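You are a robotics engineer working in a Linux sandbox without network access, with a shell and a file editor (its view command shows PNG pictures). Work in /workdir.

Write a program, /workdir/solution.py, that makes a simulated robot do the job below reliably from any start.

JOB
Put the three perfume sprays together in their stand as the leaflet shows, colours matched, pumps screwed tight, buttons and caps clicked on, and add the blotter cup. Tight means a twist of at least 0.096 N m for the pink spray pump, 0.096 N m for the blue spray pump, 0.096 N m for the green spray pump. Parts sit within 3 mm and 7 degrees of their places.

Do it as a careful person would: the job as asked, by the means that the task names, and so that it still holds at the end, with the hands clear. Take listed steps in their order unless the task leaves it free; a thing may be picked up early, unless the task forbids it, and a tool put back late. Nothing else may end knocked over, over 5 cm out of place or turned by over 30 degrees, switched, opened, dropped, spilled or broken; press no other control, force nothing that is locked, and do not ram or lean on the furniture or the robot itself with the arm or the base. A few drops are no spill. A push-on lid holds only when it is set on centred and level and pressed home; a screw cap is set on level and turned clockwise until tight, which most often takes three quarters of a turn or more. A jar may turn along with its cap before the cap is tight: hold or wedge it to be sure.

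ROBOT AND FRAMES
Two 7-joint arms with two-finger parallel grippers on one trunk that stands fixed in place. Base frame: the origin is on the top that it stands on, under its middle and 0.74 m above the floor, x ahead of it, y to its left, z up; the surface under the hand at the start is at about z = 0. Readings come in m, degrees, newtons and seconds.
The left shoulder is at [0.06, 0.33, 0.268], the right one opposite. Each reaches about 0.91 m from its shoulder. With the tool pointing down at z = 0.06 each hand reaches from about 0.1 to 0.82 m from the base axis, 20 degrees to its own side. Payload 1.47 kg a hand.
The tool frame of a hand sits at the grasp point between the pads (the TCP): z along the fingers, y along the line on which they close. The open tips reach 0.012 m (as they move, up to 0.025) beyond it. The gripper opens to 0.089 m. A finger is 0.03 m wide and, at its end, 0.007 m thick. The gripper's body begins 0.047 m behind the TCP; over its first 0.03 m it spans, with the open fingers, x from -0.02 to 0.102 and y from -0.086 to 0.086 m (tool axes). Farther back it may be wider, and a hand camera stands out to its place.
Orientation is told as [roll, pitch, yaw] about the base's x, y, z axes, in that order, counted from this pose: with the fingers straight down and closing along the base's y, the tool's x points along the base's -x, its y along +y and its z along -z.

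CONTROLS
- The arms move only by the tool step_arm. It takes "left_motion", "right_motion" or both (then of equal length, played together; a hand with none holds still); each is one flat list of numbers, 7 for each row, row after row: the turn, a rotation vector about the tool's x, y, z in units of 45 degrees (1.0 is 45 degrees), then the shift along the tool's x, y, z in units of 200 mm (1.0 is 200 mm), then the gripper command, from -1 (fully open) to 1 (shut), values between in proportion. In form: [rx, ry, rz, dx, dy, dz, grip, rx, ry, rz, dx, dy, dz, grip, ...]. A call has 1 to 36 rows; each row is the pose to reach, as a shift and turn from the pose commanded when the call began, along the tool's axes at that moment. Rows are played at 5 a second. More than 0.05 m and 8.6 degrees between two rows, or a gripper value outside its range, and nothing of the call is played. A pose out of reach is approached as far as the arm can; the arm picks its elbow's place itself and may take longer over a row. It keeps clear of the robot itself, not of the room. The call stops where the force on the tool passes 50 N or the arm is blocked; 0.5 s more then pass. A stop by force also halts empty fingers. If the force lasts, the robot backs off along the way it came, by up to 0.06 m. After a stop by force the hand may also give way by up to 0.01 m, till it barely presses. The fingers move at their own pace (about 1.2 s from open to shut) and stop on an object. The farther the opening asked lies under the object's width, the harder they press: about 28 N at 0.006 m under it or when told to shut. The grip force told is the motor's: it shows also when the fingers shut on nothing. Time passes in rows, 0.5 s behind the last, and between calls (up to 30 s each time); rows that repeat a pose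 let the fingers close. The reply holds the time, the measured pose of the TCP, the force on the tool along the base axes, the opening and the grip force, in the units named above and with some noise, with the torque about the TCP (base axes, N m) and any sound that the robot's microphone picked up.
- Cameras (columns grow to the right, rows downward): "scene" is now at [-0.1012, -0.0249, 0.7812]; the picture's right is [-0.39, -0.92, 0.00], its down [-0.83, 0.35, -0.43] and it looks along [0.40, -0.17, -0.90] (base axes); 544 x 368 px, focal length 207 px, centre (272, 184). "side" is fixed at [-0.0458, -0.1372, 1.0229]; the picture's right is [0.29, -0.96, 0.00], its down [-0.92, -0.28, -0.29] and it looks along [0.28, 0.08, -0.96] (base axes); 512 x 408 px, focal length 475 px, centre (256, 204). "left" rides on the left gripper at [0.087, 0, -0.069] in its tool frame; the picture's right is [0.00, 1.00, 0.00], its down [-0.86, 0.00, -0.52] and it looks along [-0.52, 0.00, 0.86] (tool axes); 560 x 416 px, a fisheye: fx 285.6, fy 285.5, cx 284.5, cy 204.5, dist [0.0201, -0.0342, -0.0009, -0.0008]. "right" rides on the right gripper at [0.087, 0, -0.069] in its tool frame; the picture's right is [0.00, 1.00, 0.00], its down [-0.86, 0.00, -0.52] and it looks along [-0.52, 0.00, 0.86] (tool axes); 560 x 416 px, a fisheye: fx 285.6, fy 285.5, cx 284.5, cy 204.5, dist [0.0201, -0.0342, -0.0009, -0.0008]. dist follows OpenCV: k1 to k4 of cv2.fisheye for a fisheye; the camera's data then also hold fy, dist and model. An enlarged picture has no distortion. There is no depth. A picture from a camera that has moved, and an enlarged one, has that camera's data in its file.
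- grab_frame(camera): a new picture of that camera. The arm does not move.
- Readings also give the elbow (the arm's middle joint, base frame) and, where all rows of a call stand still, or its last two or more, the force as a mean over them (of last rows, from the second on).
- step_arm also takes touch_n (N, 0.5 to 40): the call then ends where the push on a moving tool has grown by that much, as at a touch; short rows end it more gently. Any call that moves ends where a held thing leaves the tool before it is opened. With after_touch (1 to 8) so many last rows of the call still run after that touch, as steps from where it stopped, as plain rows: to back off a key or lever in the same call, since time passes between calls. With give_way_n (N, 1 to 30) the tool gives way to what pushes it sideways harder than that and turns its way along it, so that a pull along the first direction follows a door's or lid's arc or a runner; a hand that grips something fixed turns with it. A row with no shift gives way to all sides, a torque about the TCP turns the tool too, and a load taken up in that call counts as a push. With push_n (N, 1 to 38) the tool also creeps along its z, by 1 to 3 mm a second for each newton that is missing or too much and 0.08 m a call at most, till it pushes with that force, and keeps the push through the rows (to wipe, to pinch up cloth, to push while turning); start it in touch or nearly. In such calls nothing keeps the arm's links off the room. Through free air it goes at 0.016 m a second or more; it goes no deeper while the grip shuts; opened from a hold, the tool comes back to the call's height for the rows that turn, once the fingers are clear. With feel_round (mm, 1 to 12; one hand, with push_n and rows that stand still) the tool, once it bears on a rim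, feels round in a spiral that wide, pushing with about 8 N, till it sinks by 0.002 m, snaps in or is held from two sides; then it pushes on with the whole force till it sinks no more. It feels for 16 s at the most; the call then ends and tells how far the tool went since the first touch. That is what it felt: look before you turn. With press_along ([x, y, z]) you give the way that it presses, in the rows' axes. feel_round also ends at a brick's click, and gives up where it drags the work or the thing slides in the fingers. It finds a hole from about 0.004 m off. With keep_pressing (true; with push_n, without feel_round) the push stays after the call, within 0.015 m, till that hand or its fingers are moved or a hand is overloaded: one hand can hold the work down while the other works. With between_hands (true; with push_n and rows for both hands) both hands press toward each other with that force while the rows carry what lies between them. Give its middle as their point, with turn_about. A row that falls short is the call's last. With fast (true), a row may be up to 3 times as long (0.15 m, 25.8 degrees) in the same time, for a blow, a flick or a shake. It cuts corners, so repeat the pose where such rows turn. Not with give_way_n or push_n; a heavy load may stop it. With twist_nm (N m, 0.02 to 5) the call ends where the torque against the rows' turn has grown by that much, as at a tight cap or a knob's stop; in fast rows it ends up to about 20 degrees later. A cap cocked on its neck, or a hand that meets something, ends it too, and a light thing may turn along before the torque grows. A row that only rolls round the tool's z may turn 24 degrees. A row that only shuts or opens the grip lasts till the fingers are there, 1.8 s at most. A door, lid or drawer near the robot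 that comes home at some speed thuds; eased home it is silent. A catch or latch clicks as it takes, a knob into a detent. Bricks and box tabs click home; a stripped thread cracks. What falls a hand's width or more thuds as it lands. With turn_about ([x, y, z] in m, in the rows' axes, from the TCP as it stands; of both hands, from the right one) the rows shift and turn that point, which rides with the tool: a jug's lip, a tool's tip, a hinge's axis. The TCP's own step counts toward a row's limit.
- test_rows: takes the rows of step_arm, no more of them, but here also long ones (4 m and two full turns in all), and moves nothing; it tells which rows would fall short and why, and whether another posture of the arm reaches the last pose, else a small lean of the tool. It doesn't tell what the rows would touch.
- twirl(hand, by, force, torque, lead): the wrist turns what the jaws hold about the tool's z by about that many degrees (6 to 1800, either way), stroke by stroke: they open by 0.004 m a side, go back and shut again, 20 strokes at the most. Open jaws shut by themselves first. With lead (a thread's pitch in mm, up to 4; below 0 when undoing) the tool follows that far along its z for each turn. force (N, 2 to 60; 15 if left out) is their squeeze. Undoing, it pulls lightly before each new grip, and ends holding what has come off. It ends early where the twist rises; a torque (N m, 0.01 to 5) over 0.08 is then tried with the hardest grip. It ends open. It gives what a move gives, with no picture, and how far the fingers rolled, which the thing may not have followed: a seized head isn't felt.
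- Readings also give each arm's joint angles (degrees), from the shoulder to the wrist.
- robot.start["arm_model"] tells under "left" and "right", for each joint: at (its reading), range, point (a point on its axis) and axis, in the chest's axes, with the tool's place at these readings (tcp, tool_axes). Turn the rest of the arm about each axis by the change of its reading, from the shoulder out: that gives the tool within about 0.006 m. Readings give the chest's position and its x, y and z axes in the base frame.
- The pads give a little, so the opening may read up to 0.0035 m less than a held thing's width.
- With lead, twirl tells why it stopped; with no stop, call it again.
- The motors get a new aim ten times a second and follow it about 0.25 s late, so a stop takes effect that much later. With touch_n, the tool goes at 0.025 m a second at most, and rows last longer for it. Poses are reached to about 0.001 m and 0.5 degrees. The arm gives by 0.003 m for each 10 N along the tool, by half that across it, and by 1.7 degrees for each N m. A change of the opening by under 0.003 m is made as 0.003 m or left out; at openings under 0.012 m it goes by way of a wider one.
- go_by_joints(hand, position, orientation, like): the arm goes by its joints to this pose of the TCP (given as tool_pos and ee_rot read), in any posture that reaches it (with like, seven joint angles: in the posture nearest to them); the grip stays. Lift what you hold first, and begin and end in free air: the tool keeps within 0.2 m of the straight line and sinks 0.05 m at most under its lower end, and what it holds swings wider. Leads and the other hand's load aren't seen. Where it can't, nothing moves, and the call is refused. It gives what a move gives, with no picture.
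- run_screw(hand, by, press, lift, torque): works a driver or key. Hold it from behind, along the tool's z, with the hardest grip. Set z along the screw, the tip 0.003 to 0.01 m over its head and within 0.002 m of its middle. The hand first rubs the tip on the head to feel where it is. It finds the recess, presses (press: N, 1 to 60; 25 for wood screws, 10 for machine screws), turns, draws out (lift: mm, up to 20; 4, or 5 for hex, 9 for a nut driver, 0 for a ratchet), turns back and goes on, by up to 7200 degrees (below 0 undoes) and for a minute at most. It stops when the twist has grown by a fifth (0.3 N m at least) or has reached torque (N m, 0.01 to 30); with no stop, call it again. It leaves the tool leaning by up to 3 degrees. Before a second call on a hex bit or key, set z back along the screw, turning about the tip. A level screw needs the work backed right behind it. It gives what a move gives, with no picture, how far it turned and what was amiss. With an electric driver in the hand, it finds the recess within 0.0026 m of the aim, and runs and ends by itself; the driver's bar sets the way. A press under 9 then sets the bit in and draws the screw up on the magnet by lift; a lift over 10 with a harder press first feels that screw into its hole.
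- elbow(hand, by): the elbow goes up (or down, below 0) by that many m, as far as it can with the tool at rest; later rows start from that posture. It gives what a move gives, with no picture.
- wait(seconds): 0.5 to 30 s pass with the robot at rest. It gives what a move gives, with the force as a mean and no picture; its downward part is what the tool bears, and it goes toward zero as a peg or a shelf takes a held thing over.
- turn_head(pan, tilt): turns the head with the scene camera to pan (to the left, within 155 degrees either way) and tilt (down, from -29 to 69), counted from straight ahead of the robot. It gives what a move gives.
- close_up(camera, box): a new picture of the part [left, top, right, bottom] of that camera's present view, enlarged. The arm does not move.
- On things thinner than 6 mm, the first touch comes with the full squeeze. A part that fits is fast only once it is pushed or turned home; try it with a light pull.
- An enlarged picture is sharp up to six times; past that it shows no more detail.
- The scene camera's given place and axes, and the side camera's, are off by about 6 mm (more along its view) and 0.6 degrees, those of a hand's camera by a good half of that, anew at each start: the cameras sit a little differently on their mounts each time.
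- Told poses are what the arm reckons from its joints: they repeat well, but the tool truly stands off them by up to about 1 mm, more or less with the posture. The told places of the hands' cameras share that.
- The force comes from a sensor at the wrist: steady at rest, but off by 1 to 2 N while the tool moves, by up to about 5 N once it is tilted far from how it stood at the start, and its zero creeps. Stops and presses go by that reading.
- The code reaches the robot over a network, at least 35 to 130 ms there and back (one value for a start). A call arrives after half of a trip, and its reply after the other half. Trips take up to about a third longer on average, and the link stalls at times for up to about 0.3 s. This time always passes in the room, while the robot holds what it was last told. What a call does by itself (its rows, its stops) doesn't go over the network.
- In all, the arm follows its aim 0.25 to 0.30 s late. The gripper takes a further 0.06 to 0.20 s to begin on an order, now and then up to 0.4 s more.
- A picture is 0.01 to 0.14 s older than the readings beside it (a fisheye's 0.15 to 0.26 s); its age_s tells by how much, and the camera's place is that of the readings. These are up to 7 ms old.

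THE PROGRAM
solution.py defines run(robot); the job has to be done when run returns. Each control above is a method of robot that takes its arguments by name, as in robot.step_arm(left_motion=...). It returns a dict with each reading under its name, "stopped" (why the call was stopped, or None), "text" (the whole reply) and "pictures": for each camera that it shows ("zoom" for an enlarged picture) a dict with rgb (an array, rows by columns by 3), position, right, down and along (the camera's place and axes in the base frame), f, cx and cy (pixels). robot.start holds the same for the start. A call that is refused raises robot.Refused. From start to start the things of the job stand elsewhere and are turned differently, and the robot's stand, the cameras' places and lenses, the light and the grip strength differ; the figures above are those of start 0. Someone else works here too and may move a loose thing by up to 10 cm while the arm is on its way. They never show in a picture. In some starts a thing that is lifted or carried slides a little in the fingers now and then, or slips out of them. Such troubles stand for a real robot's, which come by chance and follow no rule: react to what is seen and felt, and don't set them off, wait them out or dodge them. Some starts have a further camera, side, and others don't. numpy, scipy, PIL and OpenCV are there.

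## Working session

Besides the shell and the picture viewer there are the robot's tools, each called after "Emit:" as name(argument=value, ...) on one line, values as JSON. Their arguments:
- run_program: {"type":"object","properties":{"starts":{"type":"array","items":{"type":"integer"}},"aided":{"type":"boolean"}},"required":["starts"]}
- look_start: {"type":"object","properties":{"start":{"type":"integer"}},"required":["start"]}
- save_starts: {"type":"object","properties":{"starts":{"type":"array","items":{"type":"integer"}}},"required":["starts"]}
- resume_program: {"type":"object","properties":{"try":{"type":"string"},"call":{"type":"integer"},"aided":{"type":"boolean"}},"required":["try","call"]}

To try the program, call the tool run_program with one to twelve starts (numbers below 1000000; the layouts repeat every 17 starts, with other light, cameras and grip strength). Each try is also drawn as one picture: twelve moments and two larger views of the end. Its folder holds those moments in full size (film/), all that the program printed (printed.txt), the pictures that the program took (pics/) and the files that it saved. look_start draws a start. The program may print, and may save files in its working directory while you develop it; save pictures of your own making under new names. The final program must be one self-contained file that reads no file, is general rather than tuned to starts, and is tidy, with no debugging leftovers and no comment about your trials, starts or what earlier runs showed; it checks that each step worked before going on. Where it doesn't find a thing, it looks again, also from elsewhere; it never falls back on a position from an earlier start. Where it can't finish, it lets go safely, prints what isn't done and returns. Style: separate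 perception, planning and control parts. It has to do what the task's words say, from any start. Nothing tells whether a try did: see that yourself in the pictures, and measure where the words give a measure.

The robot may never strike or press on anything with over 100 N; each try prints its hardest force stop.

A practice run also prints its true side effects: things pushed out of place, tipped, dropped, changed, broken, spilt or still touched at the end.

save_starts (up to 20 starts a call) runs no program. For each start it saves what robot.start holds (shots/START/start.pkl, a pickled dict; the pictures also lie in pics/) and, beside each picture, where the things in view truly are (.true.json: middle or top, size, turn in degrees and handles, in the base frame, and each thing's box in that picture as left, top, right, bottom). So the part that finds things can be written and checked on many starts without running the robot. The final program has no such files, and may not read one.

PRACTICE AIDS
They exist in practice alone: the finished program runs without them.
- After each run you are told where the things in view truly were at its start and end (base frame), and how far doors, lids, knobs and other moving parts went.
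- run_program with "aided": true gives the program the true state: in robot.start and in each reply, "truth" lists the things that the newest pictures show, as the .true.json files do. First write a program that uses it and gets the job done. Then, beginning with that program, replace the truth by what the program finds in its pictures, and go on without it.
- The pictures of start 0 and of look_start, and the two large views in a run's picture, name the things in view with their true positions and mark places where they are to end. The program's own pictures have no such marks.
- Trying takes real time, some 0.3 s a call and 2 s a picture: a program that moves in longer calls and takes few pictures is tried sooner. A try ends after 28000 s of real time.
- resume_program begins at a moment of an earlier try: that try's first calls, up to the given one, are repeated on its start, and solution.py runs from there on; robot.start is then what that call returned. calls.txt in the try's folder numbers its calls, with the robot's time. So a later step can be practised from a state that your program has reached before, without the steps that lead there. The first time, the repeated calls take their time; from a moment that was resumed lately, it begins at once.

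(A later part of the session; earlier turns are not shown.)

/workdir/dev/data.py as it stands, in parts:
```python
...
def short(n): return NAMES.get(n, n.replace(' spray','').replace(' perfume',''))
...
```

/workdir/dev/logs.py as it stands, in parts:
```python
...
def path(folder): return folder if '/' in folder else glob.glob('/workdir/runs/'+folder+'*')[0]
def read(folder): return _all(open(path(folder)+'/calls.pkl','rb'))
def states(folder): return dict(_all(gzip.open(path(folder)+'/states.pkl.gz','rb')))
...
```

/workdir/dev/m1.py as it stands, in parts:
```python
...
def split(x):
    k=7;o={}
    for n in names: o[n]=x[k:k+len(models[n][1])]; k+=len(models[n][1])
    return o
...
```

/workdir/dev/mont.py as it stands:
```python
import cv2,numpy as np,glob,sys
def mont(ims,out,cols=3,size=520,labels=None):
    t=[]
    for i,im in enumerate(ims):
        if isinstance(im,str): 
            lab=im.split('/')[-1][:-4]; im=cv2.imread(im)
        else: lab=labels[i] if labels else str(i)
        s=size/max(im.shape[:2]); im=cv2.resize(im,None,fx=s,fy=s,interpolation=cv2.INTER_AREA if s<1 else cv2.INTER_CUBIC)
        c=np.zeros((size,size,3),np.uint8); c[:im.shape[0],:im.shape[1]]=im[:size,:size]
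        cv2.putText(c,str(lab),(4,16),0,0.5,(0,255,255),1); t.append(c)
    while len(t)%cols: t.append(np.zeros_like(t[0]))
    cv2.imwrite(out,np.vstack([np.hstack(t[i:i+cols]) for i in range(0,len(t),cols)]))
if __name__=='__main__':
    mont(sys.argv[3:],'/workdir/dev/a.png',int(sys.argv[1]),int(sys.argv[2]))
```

```bash
cd /workdir && cat src/65_plan.py src/80_skills.py
```

```text
# ----------------------------------------------------------------------------
# Planning: where each part belongs, and how to get it there
# ----------------------------------------------------------------------------

# Heights of a part's foot over the pocket's floor: when it is home, when it rests loose, and when it meets its seat.
# Up to leeway over loose, it can't be resting on a rim. drops: how far over its lowest place a hand may leave it.
Seat = collections.namedtuple("Seat", "home loose rim leeway drops")
SEATS = {
    "bottle": Seat(0.0, 0.0, STAND_TOP - POCKET_FLOOR, 0.007, (0,)),
    "pump": Seat(COLLAR_HOME, COLLAR_HOME + 0.006, BOTTLE_TOP - TUBE_END, 0.006, (0, 0.002, 0.004)),
    "button": Seat(COLLAR_HOME + CROWN_TOP, COLLAR_HOME + 0.0261, COLLAR_HOME + STEM_TOP, 0.001, (0, 0.003)),
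    "cap": Seat(COLLAR_HOME + COLLAR_TOP, COLLAR_HOME + 0.0145, COLLAR_HOME + CROWN_TOP + 0.013, 0.003, (0, 0.002)),
    "cup": Seat(0.0, 0.0, STAND_TOP - POCKET_FLOOR, 0.007, (0,)),
}
PUSH_ON = ("button", "cap")


def support_of(part):
    """The name of the thing that tells where the part's seat is."""
    return f"{part.colour} pump" if part.kind in PUSH_ON else "stand"


def seat_pose(world, part, height):
    support = world[support_of(part)]
    if support.kind == "stand":
        return support.pose @ frame(origin=(world.pockets.get(part.colour, CUP_POCKET), 0, POCKET_FLOOR + height))
    return shifted(support.pose, (height - COLLAR_HOME) * Z)


def seat_offset(world, part):
    return transform(inverse(seat_pose(world, part, 0)), part.pose[:3, 3])


def is_on_seat(world, part):
    if support_of(part) not in world:
        return False
    seat, (x, y, z) = SEATS[part.kind], seat_offset(world, part)
    return np.hypot(x, y) < 0.003 and seat.home - 0.003 < z < seat.loose + 0.005 and angle_between(part.axis, Z) < 10


def loose_near(world, part, reach):
    """The other parts of the kit that lie loose within reach of this one, the nearest first."""
    loose = [thing for thing in world.others(part.name) if thing.kind in SEATS and not is_on_seat(world, thing)]
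    gaps = {thing: np.linalg.norm(thing.centre - part.centre) for thing in loose}
    return sorted((thing for thing in loose if gaps[thing] < reach), key=gaps.get)


def sight_on_seat(world, part, view):
    """The part as this view shows it on its seat, between home and loose; or None. A cocked part counts as loose."""
    seat, model = SEATS[part.kind], part.as_seated()
    others = world.others(part.name, "stand", *[f"{part.colour} {kind}" for kind in ("pump", "button") if part.kind == "cap"])
    places = [model.at(seat_pose(world, part, height)) for height in np.linspace(seat.home, seat.loose + 0.001, 15)]
    fit = max((fit_across(place, view, others, 0.002) for place in places[::7]), key=lambda fit: fit.agreement)
    sight = unit(model.at(fit.pose).centre - view.eye)
    misses = [np.linalg.norm(np.cross(place.centre - view.eye, sight)) for place in places]
    if fit.agreement > (0.3 if part.kind == "cup" else 0.45) and min(misses) < 0.0035:
        return part.at(places[np.argmin(misses)].pose)
    cocked = fit_across(slide_to_outline(places[-1], [view], others, 0.009), view, others, 0.003, 6)
    return part.at(places[-1].pose) if seat.loose and cocked.agreement > (0.5 if part.kind == "pump" else 0.7) else None


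def open_spots(world, part, goal, shunned, count=8):
    """Places on the table with much room round them, near the part and its goal, and away from the shunned poses."""
    places = Chart((0.1, -0.6), (0.55, 0.75), 0.025).places().reshape(-1, 3)
    low, high = (world.clearance(places + z * Z, (part.name,), 0.2) for z in (0.005, 0.15))
    detour = sum(np.linalg.norm((places - end) * (1, 1, 0), axis=1) for end in (part.centre, goal))
    merits = np.where(low > part.radius + 0.015, ramp(low, 0, 0.09) + ramp(high, 0.05, 0.22) - detour, -np.inf)
    for pose in shunned:
        merits[np.linalg.norm(places - pose[:3, 3], axis=1) < 0.06] -= 0.5
    spots = []
    while len(spots) < count and np.isfinite(merits.max()):
        spots.append(places[np.argmax(merits)])
        merits[np.linalg.norm(places - spots[-1], axis=1) < 0.09] = -np.inf
    return spots


def resting_places(part, spot):
    """The part at the spot in each way that it can be set down: standing, lying, or on its head."""
    yaws = [turn(Z, yaw) for yaw in range(0, 360, 30)]
    standing = yaws[:{"bottle": 6, "pump": 0}.get(part.kind, 1)]
    sides = (0, 90) if part.kind == "bottle" else (0,)
    lying = [yaw @ turn(Y, 90) @ turn(Z, side) for yaw in yaws for side in sides]
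    return [rested(part, axes, spot, 0.0) for axes in standing + lying + [turn(X, 180)] * (part.kind in PUSH_ON)]


def leaning_places(rest):
    """Poses from which a button that is let go tips over into this one."""
    hinges = [turn(Z, yaw) @ Y for yaw in range(0, 360, 30)] if rest.axis[2] > 0.5 else [np.cross(Z, rest.axis)]
    return [rested(rest, turn(hinge, 30) @ rest.pose[:3, :3], rest.centre, 0.0) for hinge in hinges]


class Planner:
    DEAREST = 16.0       # a plan that costs more is not tried
    GOOD_ENOUGH = 5.5    # a direct plan below this cost is taken at once

    def __init__(self, world, chains):
        self.world, self.chains = world, chains
        self.vetoes = {hand: [] for hand in chains}
        self.busy_hand = HANDS[0]
        self.set_downs = collections.Counter()

    def forgive(self):
        for vetoes in self.vetoes.values():
            vetoes.clear()

    def berths(self, part, lift=None, cost=0.0, grips=None, hands=HANDS):
        return [Berth(self.world, hand, self.chains[hand], self.vetoes[hand], part, grips or grips_for(part.kind),
                      lift, cost + 0.15 * (hand != self.busy_hand)) for hand in hands]

    def transfer(self, part):
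        """The next move: the part onto its seat or to a better place on the table, else a neighbour out of its way; or None."""
        seat = SEATS[part.kind]
        sources = self.berths(part)
        lowest = seat.home if part.kind in PUSH_ON else seat.loose
        targets = [berth for drop in seat.drops for berth in self.berths(
            part.at(seat_pose(self.world, part, lowest + drop)), seat.rim + 0.008 - lowest - drop, 400 * drop)]
        best = best_transfer(sources, targets, grips_for(part.kind), self.DEAREST)
        if best and best.cost < self.GOOD_ENOUGH + 2 * self.set_downs[part.name]:
            return best
        spots = open_spots(self.world, part, targets[0].part.centre, sum(self.vetoes.values(), []))
        if self.can_pick(sources):
            best = self.detour(sources, targets, spots, best) or self.step_aside(sources, spots)
        for neighbour in loose_near(self.world, part, 0.08):
            if not best and self.can_pick(sources := self.berths(neighbour)):
                best = self.step_aside(sources, [spot for spot in spots if np.linalg.norm(spot - part.centre) > 0.12])
        return best

    def can_pick(self, sources):
        return any(berth.hold(grip, self.DEAREST) for grip in usable_grips(sources) for berth in sources)

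    def set_down(self, sources, rest, bound):
        """The cheapest move to a place on the table. The fingers are too wide to turn a button all the way there."""
        tipped = rest.kind == "button" and abs(rest.axis[2] - sources[0].part.axis[2]) > 0.5
        places = leaning_places(rest) if tipped else [rest]
        grips = usable_grips(sources)
        targets = [berth for place in places for berth in self.berths(place, 0.03, grips=grips)]
        return best_transfer(sources, targets, grips, min(bound, self.DEAREST))

    def detour(self, sources, targets, spots, best):
        """The first of two moves by way of one of the spots, if they beat the best move so far."""
        bound = best.cost if best else 2 * self.DEAREST
        hands = sorted({berth.hand for berth in targets if usable_grips([berth])})
        grips = usable_grips(targets)
        for tried, spot in enumerate(spots):
            if tried > 2 and best:
                break
            onward = [(best_transfer(self.berths(rest, grips=grips, hands=hands), targets, grips, min(bound - 2, self.DEAREST)), rest)
                      for rest in resting_places(sources[0].part, spot)]
            for second, rest in sorted((pair for pair in onward if pair[0]), key=lambda pair: pair[0].cost)[:6]:
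                first = self.set_down(sources, rest, bound - second.cost - 1.5)
                if first:
                    best, bound = first, first.cost + second.cost + 1.5
        return best

    def step_aside(self, sources, spots):
        """Any move that takes the part into the open, as upright as it can be got; or None."""
        best = None
        for tried, spot in enumerate(spots):
            for rest in resting_places(sources[0].part, spot) if tried < 3 or not best else []:
                lying = 4 * (1 - rest.axis[2])
                move = self.set_down(sources, rest, best.cost - lying if best else np.inf)
                best = move._replace(cost=move.cost + lying) if move else best
        return best

    def visit(self, part):
        """The hand and the hold with which to work on a part where it sits; or None."""
        grip = working_grip(part)
        visits = [Visit(berth.hand, berth.hold(grip, self.DEAREST)) for berth in self.berths(part, 0.001, grips=[grip])]
        return min((visit for visit in visits if visit.hold), key=lambda visit: visit.hold.cost, default=None)

    def put_down(self, hand, part, grip):
        """A place on the table for the part in the hand: the part there and the hold; or None."""
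        for spot in open_spots(self.world, part, self.chains[hand].shoulder + 0.35 * X, self.vetoes[hand]):
            holds = [(rest, self.berths(rest, 0.03, grips=[grip], hands=[hand])[0].hold(grip, self.DEAREST))
                     for rest in resting_places(part, spot)]
            if any(hold for _, hold in holds):
                return min((pair for pair in holds if pair[1]), key=lambda pair: pair[1].cost)
        return None


# ----------------------------------------------------------------------------
# Control: picking, placing and fastening
# ----------------------------------------------------------------------------

class Mislaid(Trouble):
    """A thing is not where it was thought to be."""

    def __init__(self, thing, message):
        super().__init__(message)
        self.thing = thing


class Shifted(Trouble):
    """A part was seen a little off its place, and is now known to be there."""


class Missing(Trouble):
    """A thing was not found, wherever the cameras looked."""


class Stuck(Trouble):
    """No way to go on was found."""


class Handler:
    TOUCH = 4.0          # newtons at which a careful move ends
    ARM_ERROR = 0.0045   # how far off its known place an arm may find a thing that has not moved
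    HARDEST_PRESS = 42.0
    TIGHT = 0.18         # newton metres, with a margin over what is asked
    # Where to try next when a part meets the rim of its seat: (toward the camera, across), in millimetres.
    NUDGES = ((0, 0), (0.8, 0), (-0.8, 0), (0, 0.7), (0, -0.7), (1.5, 0), (-1.5, 0),
              (0.8, 0.7), (-0.8, -0.7), (0.8, -0.7), (-0.8, 0.7))

    def __init__(self, crew):
        self.crew, self.world = crew, crew.world
        self.trail = []          # poses by which the hand can get out of where it is, the last one first
        self.heading_for = None  # the hold that the hand is on its way to
        self.grip_width = 0.0    # what the fingers shut to on the part that they hold

    def watch(self, arm, point, radius):
        view = arm.look(point, radius)
        if arm.hand in self.crew.held:
            held = self.crew.held[arm.hand]
            view.blockers.append(held.at(view.tool @ held.pose))
        return view

    def measure(self, arm, thing, views, least=0.4):
        """Add a view of the thing to the views. Returns the thing as they all show it, if that is near its known place."""
        others, known = self.world.others(thing.name), self.world[thing.name]
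        view = self.watch(arm, thing.centre, thing.radius + 0.015)
        # The stand's search is kept short, lest it take the foot of a brightly lit side for the top's edge.
        fit, reach = (fit_slab, 0.002) if thing.kind == "stand" else (functools.partial(fit_part, spin=6), 0.005)
        latest = fit(thing, [view], others, reach)
        if views and gap_between(latest.pose, thing.pose)[0] > 0.002:
            unmoved = fit(thing, [view], others, 0.001)
            latest = unmoved if unmoved.agreement > latest.agreement - 0.2 else latest
        if latest.samples > (60 if thing.kind == "stand" else 15) and latest.agreement < least:
            raise Mislaid(thing, f"the {thing.name} is not seen where it was")
        views.append(view)
        seen = thing.at(fit(thing.at(latest.pose), views, others, 0.002).pose)
        distance, angle = gap_between(seen.pose, known.pose)
        if distance < self.ARM_ERROR and angle < 8:
            return seen
        message = f"the {thing.name} is {distance * 1000:.0f} mm and {angle:.0f} degrees off where it was"
        if thing.kind == "stand" or is_on_seat(self.world, known):
            raise Mislaid(thing, message)
        self.world.put(seen)
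        raise Shifted(message)

    def creep(self, arm, pose):
        """Go on into a tight place, where nothing should be touched."""
        self.trail.append(arm.aim)
        if arm.feel(pose, self.TOUCH):
            raise Blocked(f"the {arm.hand} hand touched something on its way in")
        if gap_between(arm.pose, pose)[0] > 0.003:
            raise Blocked(f"the {arm.hand} arm fell short of a pose")

    def back_out(self, arm, way):
        start = arm.aim
        self.trail = [shifted(start, way[-1])]
        arm.move(*[shifted(start, offset) for offset in way], stride=0.012, slack=0.02)
        self.trail = []

    def retreat(self, arm):
        """After trouble: back the way the hand came, and a little higher."""
        trail, self.trail = self.trail[::-1] or [arm.aim], []
        arm.move(*trail, shifted(trail[-1], np.clip(CRUISE - trail[-1][2, 3], 0, 0.04) * Z), stride=0.012, slack=0.08)

    def approach(self, arm, landmark, hold, short_by=0.0):
        """Bring the fingers to the hold, following the landmark as it is seen on the way.

        Returns the landmark as last seen, and the views of it.
        """
        self.crew.make_way_for(arm)
        self.heading_for, arm.asked_opening = hold, hold.opening
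        self.crew.travel(arm, shifted(hold.tool, hold.empty[-1]))
        seen, views, outward = landmark, [], unit(hold.empty[0])
        for offset in [*hold.empty[-2::-1], 0.02 * outward, short_by * outward]:
            seen = self.measure(arm, seen, views)
            self.creep(arm, shifted(seen.pose @ inverse(landmark.pose) @ hold.tool, offset))
        return self.measure(arm, seen, views, least=0.2), views

    def pick(self, arm, part, transfer):
        hold, width = transfer.pick, transfer.grip.width
        seen, views = self.approach(arm, part, hold)
        turned = true_attitude(seen, views, self.world.others(part.name))
        if angle_between(turned.axis, seen.axis) > 20:
            self.world.put(turned)
            raise Trouble(f"the {part.name} lies another way round than it seemed to")
        found = arm.grip(0.0)
        if not width - 0.004 < found < width + 0.002:
            arm.grip(hold.opening)
            raise Mislaid(part, f"the fingers shut to {found * 1000:.1f} mm on the {part.name}")
        seen = seen.at(fit_part(seen, views, self.world.others(), 0.002, 6, rise=0.0002).pose)
        self.crew.held[arm.hand] = clamped(seen, arm.pose, inverse(hold.tool) @ part.pose)
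        self.grip_width = found
        self.world.forget(part.name)
        self.check_hold(arm, np.cross(arm.pose[:3, 1], Z))
        self.back_out(arm, hold.loaded)
        self.check_hold(arm)

    def check_hold(self, arm, way=-Z, knocked=False):
        """See that the part is still in the fingers, and how it lies there now. It is likeliest to slide that way."""
        held = self.crew.held[arm.hand]
        if arm.opening < 0.001:
            raise Dropped(f"the {held.name} is no longer between the fingers")
        regripped = self.regripped(arm)
        view = arm.look(transform(arm.pose, held.centre), held.radius + 0.015)
        farthest = held.radius if regripped else 0.01
        pose = fit_in_hand(held.at(view.tool @ held.pose), view, self.world.others(), way, farthest, knocked or regripped)
        self.crew.held[arm.hand] = held.at(inverse(view.tool) @ pose)
        if regripped:
            self.grip_width = arm.opening
            raise Trouble(f"the fingers have lost their grip on the {held.name} and caught it elsewhere")

    def regripped(self, arm):
        return arm.opening < 0.001 or abs(arm.opening - self.grip_width) > 0.002

    def locate(self, arm, support, hover):
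        """Look at the support while going down to hover. Returns the small move by which this arm finds it off."""
        views = []
        seen = self.measure(arm, support.as_seated(), views)
        arm.move(hover)
        return self.measure(arm, seen, views, least=0.2).pose @ inverse(support.pose)

    def spun_to_suit(self, arm, goal, hold):
        """The goal's pose, spun about its axis as the hold has it."""
        spins = SPINS[::12] if goal.kind == "bottle" else SPINS
        return min(goal.pose @ spins, key=lambda pose: gap_between(pose, hold.tool @ self.crew.held[arm.hand].pose)[1])

    def descend(self, arm, goal, hold, nudge=(0, 0)):
        """Take the held part down to the goal, or till it touches. Returns the tool's pose for the goal."""
        self.check_hold(arm, knocked=any(nudge))
        tool = self.spun_to_suit(arm, goal, hold) @ inverse(self.crew.held[arm.hand].pose)
        tool = shifted(tool, (nudge[0] * unit(np.cross(tool[:3, 1], -Z)) + nudge[1] * tool[:3, 1]) / 1000)
        self.trail = [shifted(tool, hold.loaded[-1] + 0.015 * Z)]
        arm.settle(shifted(tool, hold.loaded[-1] - 0.005 * Z))
        arm.feel(shifted(tool, -0.001 * Z), 3.0, 0.003)
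        if self.regripped(arm):
            self.check_hold(arm)
        return tool

    def let_go(self, arm, goal, hold):
        arm.grip(hold.opening)
        del self.crew.held[arm.hand]
        self.world.put(goal)
        self.back_out(arm, hold.empty)

    def set_down(self, arm, goal, hold):
        """Put the held part on the table."""
        self.heading_for = hold
        self.crew.travel(arm, shifted(hold.tool, hold.loaded[-1] + 0.02 * Z))
        tool = self.descend(arm, goal, hold)
        if arm.pose[2, 3] > tool[2, 3] + 0.02:
            raise Blocked(f"the {goal.name} meets something above the table")
        self.let_go(arm, goal, hold)
        if goal.kind == "button":
            self.world.forget(goal.name)

    def insert(self, arm, goal, hold):
        """Put the held part on its seat, and press it on if it is a button or cap. Returns whether it clicked."""
        self.heading_for, link = hold, self.crew.link
        hover = shifted(hold.tool, hold.loaded[-1])
        self.crew.travel(arm, shifted(hover, 0.04 * Z))
        stroke = SEATS[goal.kind].loose - seat_offset(self.world, goal)[2] if goal.kind in PUSH_ON else 0.0
        goal = goal.at(self.locate(arm, self.world[support_of(goal)], hover) @ goal.pose)
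        link.sounds.clear()
        tool = self.find_seat(arm, goal, hold, stroke)
        if goal.kind in PUSH_ON and not link.clicked():
            arm.push(self.HARDEST_PRESS, tool[2, 3], link.clicked)
        self.let_go(arm, goal, hold)
        return goal.kind in PUSH_ON and link.clicked()

    def find_seat(self, arm, goal, hold, stroke):
        """Lower the part till it bears on its seat, stroke over the goal. Where it meets a rim, try close by."""
        leeway = SEATS[goal.kind].leeway
        for nudge in self.NUDGES:
            tool = self.descend(arm, goal, hold, nudge)
            met, bearing = arm.pose[2, 3], tool[2, 3] + stroke
            if met > bearing + min(leeway, 0.003):
                arm.push(10.0, bearing)
            yielded = met - arm.pose[2, 3] > 0.0008
            if arm.pose[2, 3] < bearing + leeway + 0.003 * yielded or self.crew.link.clicked():
                return tool
            arm.move(shifted(arm.aim, (tool[2, 3] + hold.loaded[-1][2] - 0.005 - arm.aim[2, 3]) * Z), stride=0.006)
        raise Mislaid(self.world["stand"], f"the {goal.name} does not go down into its place")

    def inspect(self, arm, part):
        """Look whether the part sits on its seat, and how high. Returns it as seen."""
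        seen = sight_on_seat(self.world, part, self.watch(arm, part.centre, part.radius + 0.02))
        if not seen:
            raise Mislaid(part, f"the {part.name} is not seen on its seat")
        return self.world.put(seen)

    def hover_over(self, arm, part, hold):
        """Inspect the part from the start of the way in. Returns it as seen, and the hold that suits its height."""
        self.heading_for, arm.asked_opening = hold, hold.opening
        self.crew.travel(arm, shifted(hold.tool, hold.empty[-1]))
        seen = self.inspect(arm, part)
        return seen, hold._replace(tool=shifted(hold.tool, seen.pose[:3, 3] - part.pose[:3, 3]))

    def screw(self, arm, part, hold):
        """Screw the pump on. Returns whether the twist rose to tight."""
        self.approach(arm, self.world["stand"], hold)
        tight = any(arm.twirl(1500, self.TIGHT) for _ in range(3))
        arm.grip(hold.opening)
        self.back_out(arm, hold.empty)
        return tight

    def press(self, arm, part, hold):
        """Press the part on with shut fingertips. Returns whether it clicked, or bore the full force when home."""
        home = hold.tool[2, 3] + SEATS[part.kind].home - seat_offset(self.world, part)[2]
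        self.approach(arm, self.world["stand"], hold, 0.005)
        self.crew.link.sounds.clear()
        arm.feel(shifted(arm.aim, (home - 0.002 - arm.aim[2, 3]) * Z), self.TOUCH, 0.002)
        force = arm.push(self.HARDEST_PRESS, home - 0.003, self.crew.link.clicked)
        fast = (self.crew.link.clicked() or force >= self.HARDEST_PRESS) and arm.pose[2, 3] < home + 0.003
        self.back_out(arm, hold.empty)
        return fast
```

```bash
cd /workdir && cat src/75_crew.py src/45_world.py; cat dev/t91.py dev/t92.py dev/t93.py dev/t94.py dev/logs.py
```

```text
# ----------------------------------------------------------------------------
# Control: moving about and looking for things
# ----------------------------------------------------------------------------

class Crew:
    """Both arms and what they know of the table. One arm works while the other waits aside."""

    def __init__(self, robot):
        self.link = Link(robot)
        self.arms = {hand: Arm(self.link, hand) for hand in HANDS}
        self.world = World([arm.chain.shoulder for arm in self.arms.values()])
        self.held = {}

    def route(self, arm, goal):
        held = self.held.get(arm.hand)
        openings = (arm.opening, arm.opening if held else arm.asked_opening)
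        return plan_route(self.world, arm.chain, arm.joints, arm.aim, goal, openings, held)[0]

    def first_out_of_reach(self, arm, holds):
        """The first of the holds that the robot says it can't get to, taking them one after the other; or None."""
        poses, joints = [arm.aim], arm.joints
        for hold in holds:
            above = shifted(hold.tool, hold.loaded[-1] + 0.04 * Z)
            route, joints = plan_route(self.world, arm.chain, joints, poses[-1], above, (hold.opening,))
            poses += route
            outside = shifted(hold.tool, hold.empty[-1])
            if not arm.reaches(poses, shifted(outside, 0.04 * Z), outside, hold.tool):
                return hold
        return None

    def travel(self, arm, goal):
        """Take the hand to the goal over everything that stands between."""
        poses = self.route(arm, goal)
        if not arm.reaches(poses):
            self.unwind(arm)
            poses = self.route(arm, goal)
            if not arm.reaches(poses):
                raise Blocked(f"the {arm.hand} arm can't reach a pose")
        arm.move(*poses[:-2], slack=0.015)
        if goal[2, 3] < TALLEST and is_cramped(self.world, arm.chain, arm.joints, goal):
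            self.unwind(arm)
            raise Blocked(f"the posture that the {arm.hand} arm took leaves it too little room")
        if gap_between(arm.pose, goal)[0] > 0.003:
            arm.move(*poses[-2:], slack=0.005)

    def unwind(self, arm):
        """Bring the arm into its plain posture, high up and far from the wall. Returns whether it had to move."""
        plain = shifted(station_pose(arm.chain, 0, 0.28, 0), 0.06 * Z)
        distance, angle = gap_between(arm.pose, plain)
        if distance < 0.01 and angle < 5:
            return False
        arm.move(*self.route(arm, frame(arm.aim[:3, :3], plain[:3, 3])), slack=0.08)
        try:
            arm.take_posture(plain)
        except Blocked:
            self.raise_upper_arm(arm)
            arm.take_posture(plain)
        return True

    def raise_upper_arm(self, arm):
        """A shoulder that has gone half round turns back most easily with the upper arm upright."""
        upright = shifted(station_pose(arm.chain, -35, 0.46, 0), 0.06 * Z)
        twist = np.clip(arm.joints[2], -2.4, 2.4)
        arm.take_posture(upright, arm.chain.solve([upright])[0][0] + (-twist, 0, twist, 0, 0, 0, 0))

    def park(self, arm):
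        aside = station_pose(arm.chain, *PARKING)
        if gap_between(arm.pose, aside)[0] > 0.02:
            self.travel(arm, aside)
        if arm.joints[0] < 0:
            with contextlib.suppress(Blocked):
                arm.take_posture(aside, TUCKED)

    def make_way_for(self, arm):
        """Park the other arm, and make this one ready if it is parked."""
        for other in self.arms.values():
            if other is not arm:
                self.park(other)
        if gap_between(arm.pose, station_pose(arm.chain, *PARKING))[0] < 0.02 and arm.joints[0] > 0:
            with contextlib.suppress(Blocked):
                arm.take_posture(arm.aim)

    def prepare(self):
        """Raise both hands, and find out how their cameras sit."""
        for arm in self.arms.values():
            arm.move(shifted(arm.pose, (CRUISE - arm.pose[2, 3]) * Z))
        for arm in self.arms.values():
            self.make_way_for(arm)
            for station in STATIONS[:3]:
                self.travel(arm, station_pose(arm.chain, *station))
                if arm.calibrate():
                    break

    def sweep(self, stops):
        """A wide view from each (arm, pose) that can be reached."""
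        views = []
        for arm, pose in stops:
            with contextlib.suppress(Blocked):
                self.make_way_for(arm)
                self.travel(arm, pose)
                if arm.opening > 0.005:
                    arm.grip(0.0)
                views.append(arm.look())
        return views

    def zoom(self, views, targets):
        """Go back to where the views showed each (points, count) best. Returns each target's close-ups."""
        chosen = [best_views(views, points, self.world.others(), count) for points, count in targets]
        close_ups = [[] for _ in targets]
        for view in reversed(views):
            arm, wanted = self.arms[view.hand], [k for k, best in enumerate(chosen) if view in best]
            with contextlib.suppress(Blocked):
                if wanted:
                    self.make_way_for(arm)
                    self.travel(arm, view.tool)
                for k in wanted:
                    close_ups[k].append(arm.look(targets[k][0].mean(axis=0), 0.075))
        return close_ups

    def survey(self, wanted, stops, area, propped=False):
        """Look for the wanted parts, and for stand and holder while they are not known. Returns the views."""
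        world, views = self.world, self.sweep(stops)
        if not views:
            raise Blocked("no place to look from can be reached")
        slabs = [] if world.pockets else [find_slab(kind, views, world.fixtures) for kind in ("stand", "holder")]
        slabs = [world.put(slab) for slab in slabs if slab]
        spots = find_spots(sorted({part.solids[0].paint for part in wanted}), views, area, world.others())
        ball = lattice(0.012, 0.012, 3) + 0.02 * Z
        targets = [(place + ball, 4) for _, place in spots]
        targets += [(transform(slab.pose, [(x * along, y * 0.039, 0.014) for along in (0.03, 0.06, 0.09)]), 3)
                    for slab in slabs for x in (-1, 1) for y in (-1, 1)]
        close_ups = self.zoom(views, targets)
        for k, slab in enumerate(slabs):
            near = sum(close_ups[len(spots) + 4 * k:][:4], [])
            slab = world.put(slab.at(fit_slab(slab, near, world.others(), 0.003).pose))
            reading = slab.kind == "stand" and read_strips(slab, near, world.others(slab.name))
            if reading:
                world.put(reading[0])
                world.pockets = reading[1]
        sightings = [sighting for (paint, place), near in zip(spots, close_ups) if len(near) > 1
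                     for sighting in sight_parts([part for part in wanted if part.solids[0].paint == paint],
                                                 place, near, world.others(), propped)]
        for part in choose_parts(sightings, world.others()):
            world.put(part)
        return views + sum(close_ups, [])

    def map_table(self, views):
        """Make the views agree with each other, then measure all things again and map the rest."""
        world = self.world
        for arm in self.arms.values():
            own = [view for view in views if view.hand == arm.hand]
            arm.mount = refine_mount(own, arm.mount, list(world.things.values()), world.others())
            for view in own:
                view.set_mount(arm.mount)
        for thing in list(world.things.values()):
            slab = thing.kind in ("stand", "holder")
            points = transform(thing.pose, thing.vertices[::4])
            near = [view for view in views if view.shows(points).any()] if slab else best_views(
                views, points, world.others(thing.name), 6)
            fit = fit_slab(thing, near, world.others(), 0.003) if slab else fit_part(thing, near, world.others(), 0.003, 5)
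            world.put(thing.at(fit.pose))
        world.clutter = Clutter.carve(views, world.others())
        world.back = find_far_edge(views)

    def stations(self, turned=0, near=None):
        """Every station of both arms, or those with the best view near a place. turned (degrees) gives other ones."""
        stops = [(arm, station_pose(arm.chain, azimuth + turned * (azimuth < 60), *rest))
                 for arm in reversed(self.arms.values()) for azimuth, *rest in STATIONS]
        if near is None:
            return stops
        previews = [View(arm.lens, arm.hand, pose, arm.mount, 0.0, None) for arm, pose in stops]
        best = best_views(previews, near * (1, 1, 0) + lattice(0.06, 0.03), self.world.fixtures, 6)
        return [stop for stop, preview in zip(stops, previews) if preview in best]


# ----------------------------------------------------------------------------
# Perception: what is known of the table
# ----------------------------------------------------------------------------

class Clutter:
    """Everything that has no model, as a height map and the distances to it."""

    LEVELS = np.concatenate([np.arange(0, 0.04, 0.004), np.arange(0.04, 0.1, 0.01), np.arange(0.1, 0.45, 0.019)])
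    CHART = Chart(*WORK_AREA, 0.003)

    def __init__(self, heights=None):
        self.heights = np.full(self.CHART.size[::-1], TALLEST) if heights is None else heights
        squares = np.full((len(self.LEVELS), *self.heights.shape), np.inf, np.float32)
        for k, z in enumerate(self.LEVELS):
            cells = cv2.distanceTransform((self.heights < max(z, 0.001)).astype(np.uint8), cv2.DIST_L2, cv2.DIST_MASK_PRECISE)
            beside = np.clip((cells - 0.5) * self.CHART.cell, -0.001, 0.2) ** 2
            for level, above in zip(squares[k:], self.LEVELS[k:] - z):
                np.minimum(level, beside + np.float32(above ** 2), out=level)
        self.distances = np.sqrt(squares, out=squares)

    @classmethod
    def carve(cls, views, known):
        """Whatever no view can see the table through, the known things aside, counts as taken."""
        foreign, labels = 255, []
        for view in views:
            label = np.full(view.rgb.shape[:2], foreign, np.uint8)
            for thing in sorted(known, key=lambda thing: transform(thing.pose, thing.vertices)[:, 2].max()):
                top = transform(thing.pose, thing.vertices)[:, 2].max()
                view.paint_over(label, thing, 2 + int(np.searchsorted(cls.LEVELS, top)),
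                                int(1.5 + 0.003 * view.f / np.linalg.norm(view.eye - thing.centre)))
            labels.append(np.where(view.score("table") > 0.5, 1, label) * view.unblocked())
        heights = np.zeros(cls.CHART.size[::-1])
        standing = np.ones(heights.shape, bool)
        for k, z in list(enumerate(cls.LEVELS))[1:]:
            free, taken, covered = counts = np.zeros((3, *heights.shape), np.int16)
            for view, label in zip(views, labels):
                seen = cls.CHART.warp(view, label, z, cv2.INTER_NEAREST)
                counts += [(seen > 0) & (seen <= k + 1), seen == foreign, (seen > 1) & (seen != foreign)]
            if k == 1:
                standing = (taken > 3 * free + 0.3 * covered) | ~counts.any(axis=0)
                standing = ndimage.binary_opening(standing, np.ones((2, 2)))
            else:
                standing &= taken >= 6 * free
            heights[standing] = min(cls.LEVELS[k + 1], TALLEST)
            if z > TALLEST:
                break
        return cls(ndimage.grey_closing(heights, 3))

    def cleared_round(self, part, views, known):
        """The map, less what newer views show to be free round a part."""
        near = np.linalg.norm((self.CHART.places() - part.centre)[..., :2], axis=-1) < part.radius + 0.04
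        return Clutter(np.where(near, np.minimum(self.heights, self.carve(views, known).heights), self.heights))

    def distance(self, points):
        cells = (points[..., :2] - self.CHART.low) / self.CHART.cell
        levels = np.interp(points[..., 2], self.LEVELS, np.arange(len(self.LEVELS)))
        return ndimage.map_coordinates(self.distances, [levels, cells[..., 1], cells[..., 0]], order=1, mode="nearest")


class World:
    def __init__(self, shoulders):
        self.fixtures = robot_fixtures(shoulders)
        self.things, self.last_seen = {}, {}
        self.pockets = {}
        self.clutter = Clutter()
        self.back = WORK_AREA[1][0]      # x of the table's far edge, where the wall rises

    def __getitem__(self, name):
        return self.things[name]

    def __contains__(self, name):
        return name in self.things

    def put(self, thing):
        self.things[thing.name] = thing
        return thing

    def forget(self, name):
        if name in self.things:
            self.last_seen[name] = self.things.pop(name)

    def others(self, *names):
        return [thing for thing in [*self.things.values(), *self.fixtures] if thing.name not in names]

    def clearance(self, points, ignored=(), reach=0.03):
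        """Each point's distance to the nearest obstacle but the table, exact up to the reach."""
        flat = points.reshape(-1, 3)
        distances, things = np.minimum(self.clutter.distance(flat), self.back - flat[:, 0]), self.others(*ignored)
        centres = np.reshape([thing.centre for thing in things], (-1, 3))
        radii = np.array([thing.radius for thing in things]) + reach
        nearby = 2 * centres @ flat.T - np.einsum("ij,ij->i", flat, flat) > ((centres ** 2).sum(axis=1) - radii ** 2)[:, None]
        for thing, near in zip(things, nearby):
            if near.any():
                distances[near] = np.minimum(distances[near], thing.distance(flat[near]))
        return distances.reshape(points.shape[:-1])
from logs import *; from mont import mont
R=Run('062_start325'); m=R.m; W=R.world(345)
ks=R.looks(338,400); V={k:R.view(k) for k in ks}
print([(k,int(V[k].f)) for k in ks])
wide=[k for k in ks if V[k].f<400][:6]; near=[k for k in ks if V[k].f>=400]
P=np.array([.26,-.166,.018]); last=W.last_seen['green bottle']; print(last.centre)
print(m.find_spots(['green'],[V[k] for k in wide],(last.centre-.2,last.centre+.2),W.others()))
print(R.truth(wide[0]).get('green bottle'))
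ims=[];lab=[]
for k in wide+near[:6]:
    v=V[k]; x,y=v.project(P).astype(int); h=int(v.f*.06/np.linalg.norm(v.eye-P))
    if v.shows(P): ims.append(v.rgb[max(y-h,0):y+h,max(x-h,0):x+h,::-1]); lab.append(str(k))
mont(ims,'/workdir/dev/a.png',5,260,lab)
from logs import *; from mont import mont; from ovl import draw
R=Run('062_start325'); m=R.m; W=R.world(345); o=W.others('green bottle')
V=[R.view(k) for k in (372,380,383,386)]
for s in m.sight_parts([m.Thing('bottle','green')],np.array([.2608,-.1643,0]),V,o,True): print(round(s[0],2),s[1].centre.round(3),s[1].axis.round(2))
ims=[];lab=[]
R=Run('062_start331'); m=R.m
for ks in (R.looks(575,590),(594,596,598),(616,),(623,627),(645,653)):
    W=R.world(max(ks[0]-1,589)); W=R.world(610) if 'green bottle' not in W and ks[0]>600 else W
    b=W['green bottle'] if 'green bottle' in W else W.last_seen['green bottle']; o=W.others(b.name)
    for k in ks:
        v=R.view(k); print(k,b.centre.round(3),b.axis.round(2),round(m.neck_evidence(b,v,o),2),R.truth(k).get(b.name,{}).get('centre'))
        if v.f>400: ims.append(draw(m,v,full(R.log[k][2])['pictures']['zoom']['rgb'],b,o,False)); lab.append(str(k))
mont(ims,'/workdir/dev/a.png',4,380,lab)
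from logs import *
def rough(m,part,view,others):
    s=part.solids[0]; eye=m.transform(m.inverse(part.pose),view.eye); end=0.052*(eye[2]>0.026)
    line=np.linspace(-0.009,0.009,10); P=m.transform(part.pose,np.stack(np.meshgrid(line,line,end),-1)[:,:,0])
    L=view.tones(view.project(P))[2]
    return round(abs(m.unit(eye-end*m.Z)[2]),2), round(float(np.abs(m.ndimage.laplace(L)[1:-1,1:-1]).mean()),3)
def case(d,ks,name,note):
    R=Run(d); m=R.m; out=[]
    for k in R.looks(*ks):
        t=R.truth(k).get(name); v=R.view(k)
        if not t or v.f<400 or not v.shows(np.array(t['centre']),80): continue
        box=m.Thing('bottle',name.split()[0]); box=m.Thing('bottle',box.colour,None,box.solids[:1]); best=None
        c=np.array(t['centre']); lvl=t['foot_top_z'][0] if 'foot_top_z' in t else c[2]-.0305
        tilt=t.get('tilt',0); A=m.resting_axes('bottle'); turns=A[0] if tilt<20 or tilt>160 else A[1]+A[2]
        _,pose=m.match_part(box,turns,c*(1,1,0),lvl+0.009*(tilt>160),[v]); f=m.fit_part(box.at(pose),[v],[],0.004,12)
        out.append((k,int(v.f),round(f.agreement,1),*rough(m,box.at(f.pose),v,[])))
    print(d,name,note); print('   ',*[' '.join(map(str,o))+' |' for o in out])
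case('062_start331',(500,628),'green bottle','576-587 neck; 616-627 foot')
case('062_start331',(640,713),'green bottle','foot up')
case('062_start331',(100,470),'green bottle','neck up')
case('062_start325',(370,390),'green bottle','372 foot, 380 neck, 386 foot')
case('062_start333',(300,350),'blue bottle','lying')
case('061_start311',(100,300),'blue bottle','neck up')
case('061_start311',(100,270),'pink bottle','neck up')
case('062_start334',(300,440),'blue bottle','lying')
from logs import *; from mont import mont
R=Run('062_start339'); m=R.m; W=R.world(1298); W2=R.world(1308); n='pink button'; b=W2[n] if n in W2 else W2.last_seen[n]; o=W2.others(n); print(b.axis)
ims=[];lab=[]
for k in R.looks(1275,1320):
    v=R.view(k)
    if v.f>400 and v.shows(b.centre,30):
        x,y=v.project(b.centre).astype(int); h=int(v.f*.016/np.linalg.norm(v.eye-b.centre)); ims.append(v.rgb[max(y-h,0):y+h,max(x-h,0):x+h,::-1]); lab.append(f'{k} {m.bore_evidence(b,v,o):.2f}')
mont(ims,'/workdir/dev/a.png',6,230,lab)
"""read(folder) -> list of (name, kw, reply) ; states(folder) -> {call: state} ; Run(folder).view(k), .world(k), .truth(k)"""
import pickle,gzip,cv2,numpy as np,sys,glob
sys.path.insert(0,'/workdir/dev')
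def _all(f):
    out=[]
    try:
        while True: out.append(pickle.load(f))
    except EOFError: return out
def path(folder): return folder if '/' in folder else glob.glob('/workdir/runs/'+folder+'*')[0]
def read(folder): return _all(open(path(folder)+'/calls.pkl','rb'))
def states(folder): return dict(_all(gzip.open(path(folder)+'/states.pkl.gz','rb')))
def full(r):
    if not isinstance(r,dict) or not r.get('pictures'): return r
    return {**r,'pictures':{k:{**p,'rgb':cv2.imdecode(np.frombuffer(p['rgb'],np.uint8),1)[...,::-1].copy()} for k,p in r['pictures'].items()}}
class Run:
    def __init__(s,folder,first=None):
        from replay import load
        s.m=load(); s.log=read(folder); s.states=states(folder); s.start=full((read(first) if first else s.log)[0][2])
        s.chains={k:s.m.Chain(s.start,k) for k in s.m.HANDS}
    def state(s,k): return s.states[max([j for j in s.states if j<=k] or [min(s.states)])]
    def world(s,k):
        m,t=s.m,s.state(k); w=m.World([c.shoulder for c in s.chains.values()])
        w.things={n:m.Thing(*v) for n,v in t['things'].items()}; w.last_seen={n:m.Thing(*v) for n,v in t['last'].items()}
        w.pockets,w.back,w.clutter=t['pockets'],t['back'],m.Clutter(t['heights'].astype(float)); return w
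    def readings(s,k): return next(x[2] for x in s.log[k::-1] if isinstance(x[2],dict) and 'left_grip_width' in x[2])
    def view(s,k):
        m=s.m; n,kw,rep=s.log[k]; hand=kw['camera']; pic=full(rep)['pictures']['zoom']; mount,told,tone=s.state(k)['arms'][hand][:3]
        return m.View(pic,hand,m.camera_pose(pic)@m.inverse(m.frame(m.nearest_axes(told[:3,:3]),told[:3,3])),mount,s.readings(k)[hand+'_grip_width'],tone)
    def looks(s,a,b): return [k for k in range(a,min(b,len(s.log))) if s.log[k][0]=='close_up']
    def truth(s,k):
        from data import short
        return {short(t['name']):t for t in s.log[k][2].get('truth') or []}
```

```bash
cd /workdir && export PYTHONPATH=dev:$PYTHONPATH OMP_NUM_THREADS=1 && ls runs | tail -70 | tr '\n' ' '; cat > dev/t95.py <<'EOF'
"""collect lying bottles / buttons / caps from logs -> dev/lying.pkl"""
from logs import *; import os,collections
from data import short
out=[]
for d in sorted(glob.glob('/workdir/runs/05[5-9]*')+glob.glob('/workdir/runs/06*')):
    if not os.path.exists(d+'/states.pkl.gz'): continue
    try: log=read(d)
    except Exception as e: print(d,e); continue
    groups=collections.OrderedDict()
    for k,(n,kw,rep) in enumerate(log):
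        if n!='close_up' or not isinstance(rep,dict): continue
        p=rep['pictures']['zoom']
        if p['f']<400: continue
        for t in rep.get('truth') or []:
            nm=short(t['name'])
            if nm.split()[-1] in('bottle','button','cap','cup') and t.get('tilt',0)>30 and t['centre'][2]<0.06:
                c=np.array(t['centre']); v=c-np.array(p['position']); 
                off=np.hypot(v@p['right']/(v@p['along'])*p['f']+p['cx']-280, v@p['down']/(v@p['along'])*p['f']+p['cy']-208)
                groups.setdefault((nm,tuple(np.round(c,3))),[]).append((k,round(float(np.linalg.norm(v)),2),t))
    for (nm,c),L in groups.items():
        if len(L)>1: out.append((os.path.basename(d),nm,c,L)); print(os.path.basename(d),nm,[float(x) for x in c],L[0][2].get('tilt'),L[0][2].get('turn'),len(L),L[0][0],L[-1][0])
pickle.dump(out,open('/workdir/dev/lying.pkl','wb')); print(out[0][3][0][2])
EOF
time python3 dev/t95.py
```

```text
042_start34 043_start24 044_start24 045_start24 046_start24 047_start19 047_start20 047_start23 047_start35 048_start26 048_start27 048_start30 048_start31 049_start24 049_start32 049_start33 049_start41 050_start33 051_start101 051_start102 051_start103 051_start104 053_start105 053_start109 053_start115 053_start119 054_start211 054_start212 054_start215 054_start216 055_start215 055_start216 056_start306 056_start307 056_start308 056_start309 056_start310 056_start311 056_start312 056_start313 056_start314 057_start314 058_start314 059_start314 060_start310 060_start315 060_start316 060_start317 060_start318 060_start319 060_start320 060_start321 060_start322 061_start24 061_start308 061_start309 061_start311 061_start314 061_start323 061_start324 061_start329 061_start34 062_start325 062_start326 062_start327 062_start331 062_start333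 062_start334 062_start338 062_start339 056_start308 blue cap [0.206, 0.004, 0.012] 89 None 40 857 1085
056_start308 blue cap [0.298, 0.227, 0.012] 89 None 4 1108 1114
056_start308 cup [0.515, -0.186, 0.017] 90 None 19 1498 1531
056_start308 cup [0.451, -0.334, 0.017] 90 None 2 1555 1557
056_start314 blue bottle [0.313, 0.576, 0.012] 90 None 15 473 503
056_start314 blue bottle [0.325, 0.436, 0.043] 180 None 224 568 2381
056_start314 blue bottle [0.325, 0.437, 0.043] 180 None 2 2049 2059
060_start315 blue cap [0.399, 0.186, 0.012] 89 None 7 814 833
061_start308 pink cap [0.435, -0.027, 0.012] 89 None 7 829 861
061_start308 pink cap [0.44, 0.177, 0.012] 89 None 10 903 932
061_start34 green button [0.333, -0.243, 0.056] 90 None 9 688 723
062_start325 green bottle [0.26, -0.166, 0.018] 90 None 58 372 736
062_start326 green bottle [0.25, 0.056, 0.018] 90 None 27 432 572
062_start326 cup [0.149, 0.059, 0.017] 90 None 11 1369 1404
062_start326 cup [0.361, 0.292, 0.017] 90 None 3 1428 1432
062_start327 green bottle [0.419, 0.201, 0.012] 90 None 30 339 505
062_start327 green bottle [0.473, 0.298, 0.012] 90 None 4 529 535
062_start331 green bottle [0.189, 0.526, 0.018] 90 None 33 482 598
062_start331 green bottle [0.146, 0.703, 0.018] 90 None 4 616 627
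062_start331 green bottle [0.45, 0.725, 0.031] 180 None 11 645 712
062_start331 green bottle [0.326, 0.378, 0.057] 179 None 2 733 761
062_start331 green bottle [0.325, 0.375, 0.043] 180 None 311 791 5537
062_start331 green bottle [0.324, 0.374, 0.043] 180 None 241 1057 3702
062_start331 green bottle [0.325, 0.374, 0.043] 180 None 326 1080 5277
062_start333 blue bottle [0.238, 0.136, 0.012] 90 None 12 318 350
062_start333 green button [0.256, -0.249, 0.006] 90 None 7 868 898
062_start333 green button [0.35, -0.2, 0.006] 90 None 11 945 978
062_start333 blue cap [0.194, -0.238, 0.012] 89 None 7 1099 1131
062_start333 blue cap [0.299, -0.202, 0.012] 89 None 4 1151 1157
062_start333 green cap [0.235, 0.025, 0.014] 180 None 10 1204 1269
062_start333 green cap [0.325, 0.225, 0.012] 90 None 4 1287 1293
062_start334 blue bottle [0.367, 0.094, 0.012] 90 None 18 322 405
062_start334 blue bottle [0.373, 0.147, 0.012] 90 None 6 421 451
062_start334 blue bottle [0.506, 0.3, 0.012] 90 None 3 469 473
062_start334 blue bottle [0.452, 0.3, 0.012] 90 None 27 625 679
062_start334 blue bottle [0.576, 0.293, 0.012] 90 None 11 706 735
062_start339 green bottle [0.344, 0.062, 0.046] 90 None 9 400 459
062_start339 blue button [0.184, 0.106, 0.006] 88 None 296 476 2111
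062_start339 green bottle [0.295, 0.298, 0.018] 90 None 5 487 495
062_start339 pink button [0.295, 0.045, 0.035] 180 None 8 1156 1184
062_start339 pink button [0.37, 0.395, 0.006] 90 None 11 1223 1255
062_start339 pink button [0.474, 0.4, 0.057] 90 None 3 1261 1718
062_start339 pink button [0.475, 0.4, 0.006] 90 None 112 1288 2103
062_start339 pink button [0.475, 0.4, 0.007] 90 None 6 1320 2105
062_start339 pink button [0.475, 0.4, 0.056] 90 None 6 1326 1848
062_start339 pink button [0.475, 0.401, 0.007] 89 None 2 1387 1452
062_start339 pink button [0.475, 0.4, 0.057] 90 None 3 1523 2046
062_start339 pink button [0.476, 0.4, 0.006] 90 None 20 1745 1840
062_start339 pink button [0.476, 0.4, 0.007] 90 None 2 1777 1842
{'name': 'blue spray cap', 'centre': [0.206, 0.004, 0.012], 'size': [0.024, 0.024, 0.027], 'yaw': -156.0, 'tilt': 89, 'foot_top_z': [-0.004, 0.027]}
real	0m6.904s
user	0m5.597s
sys	0m1.031s
```

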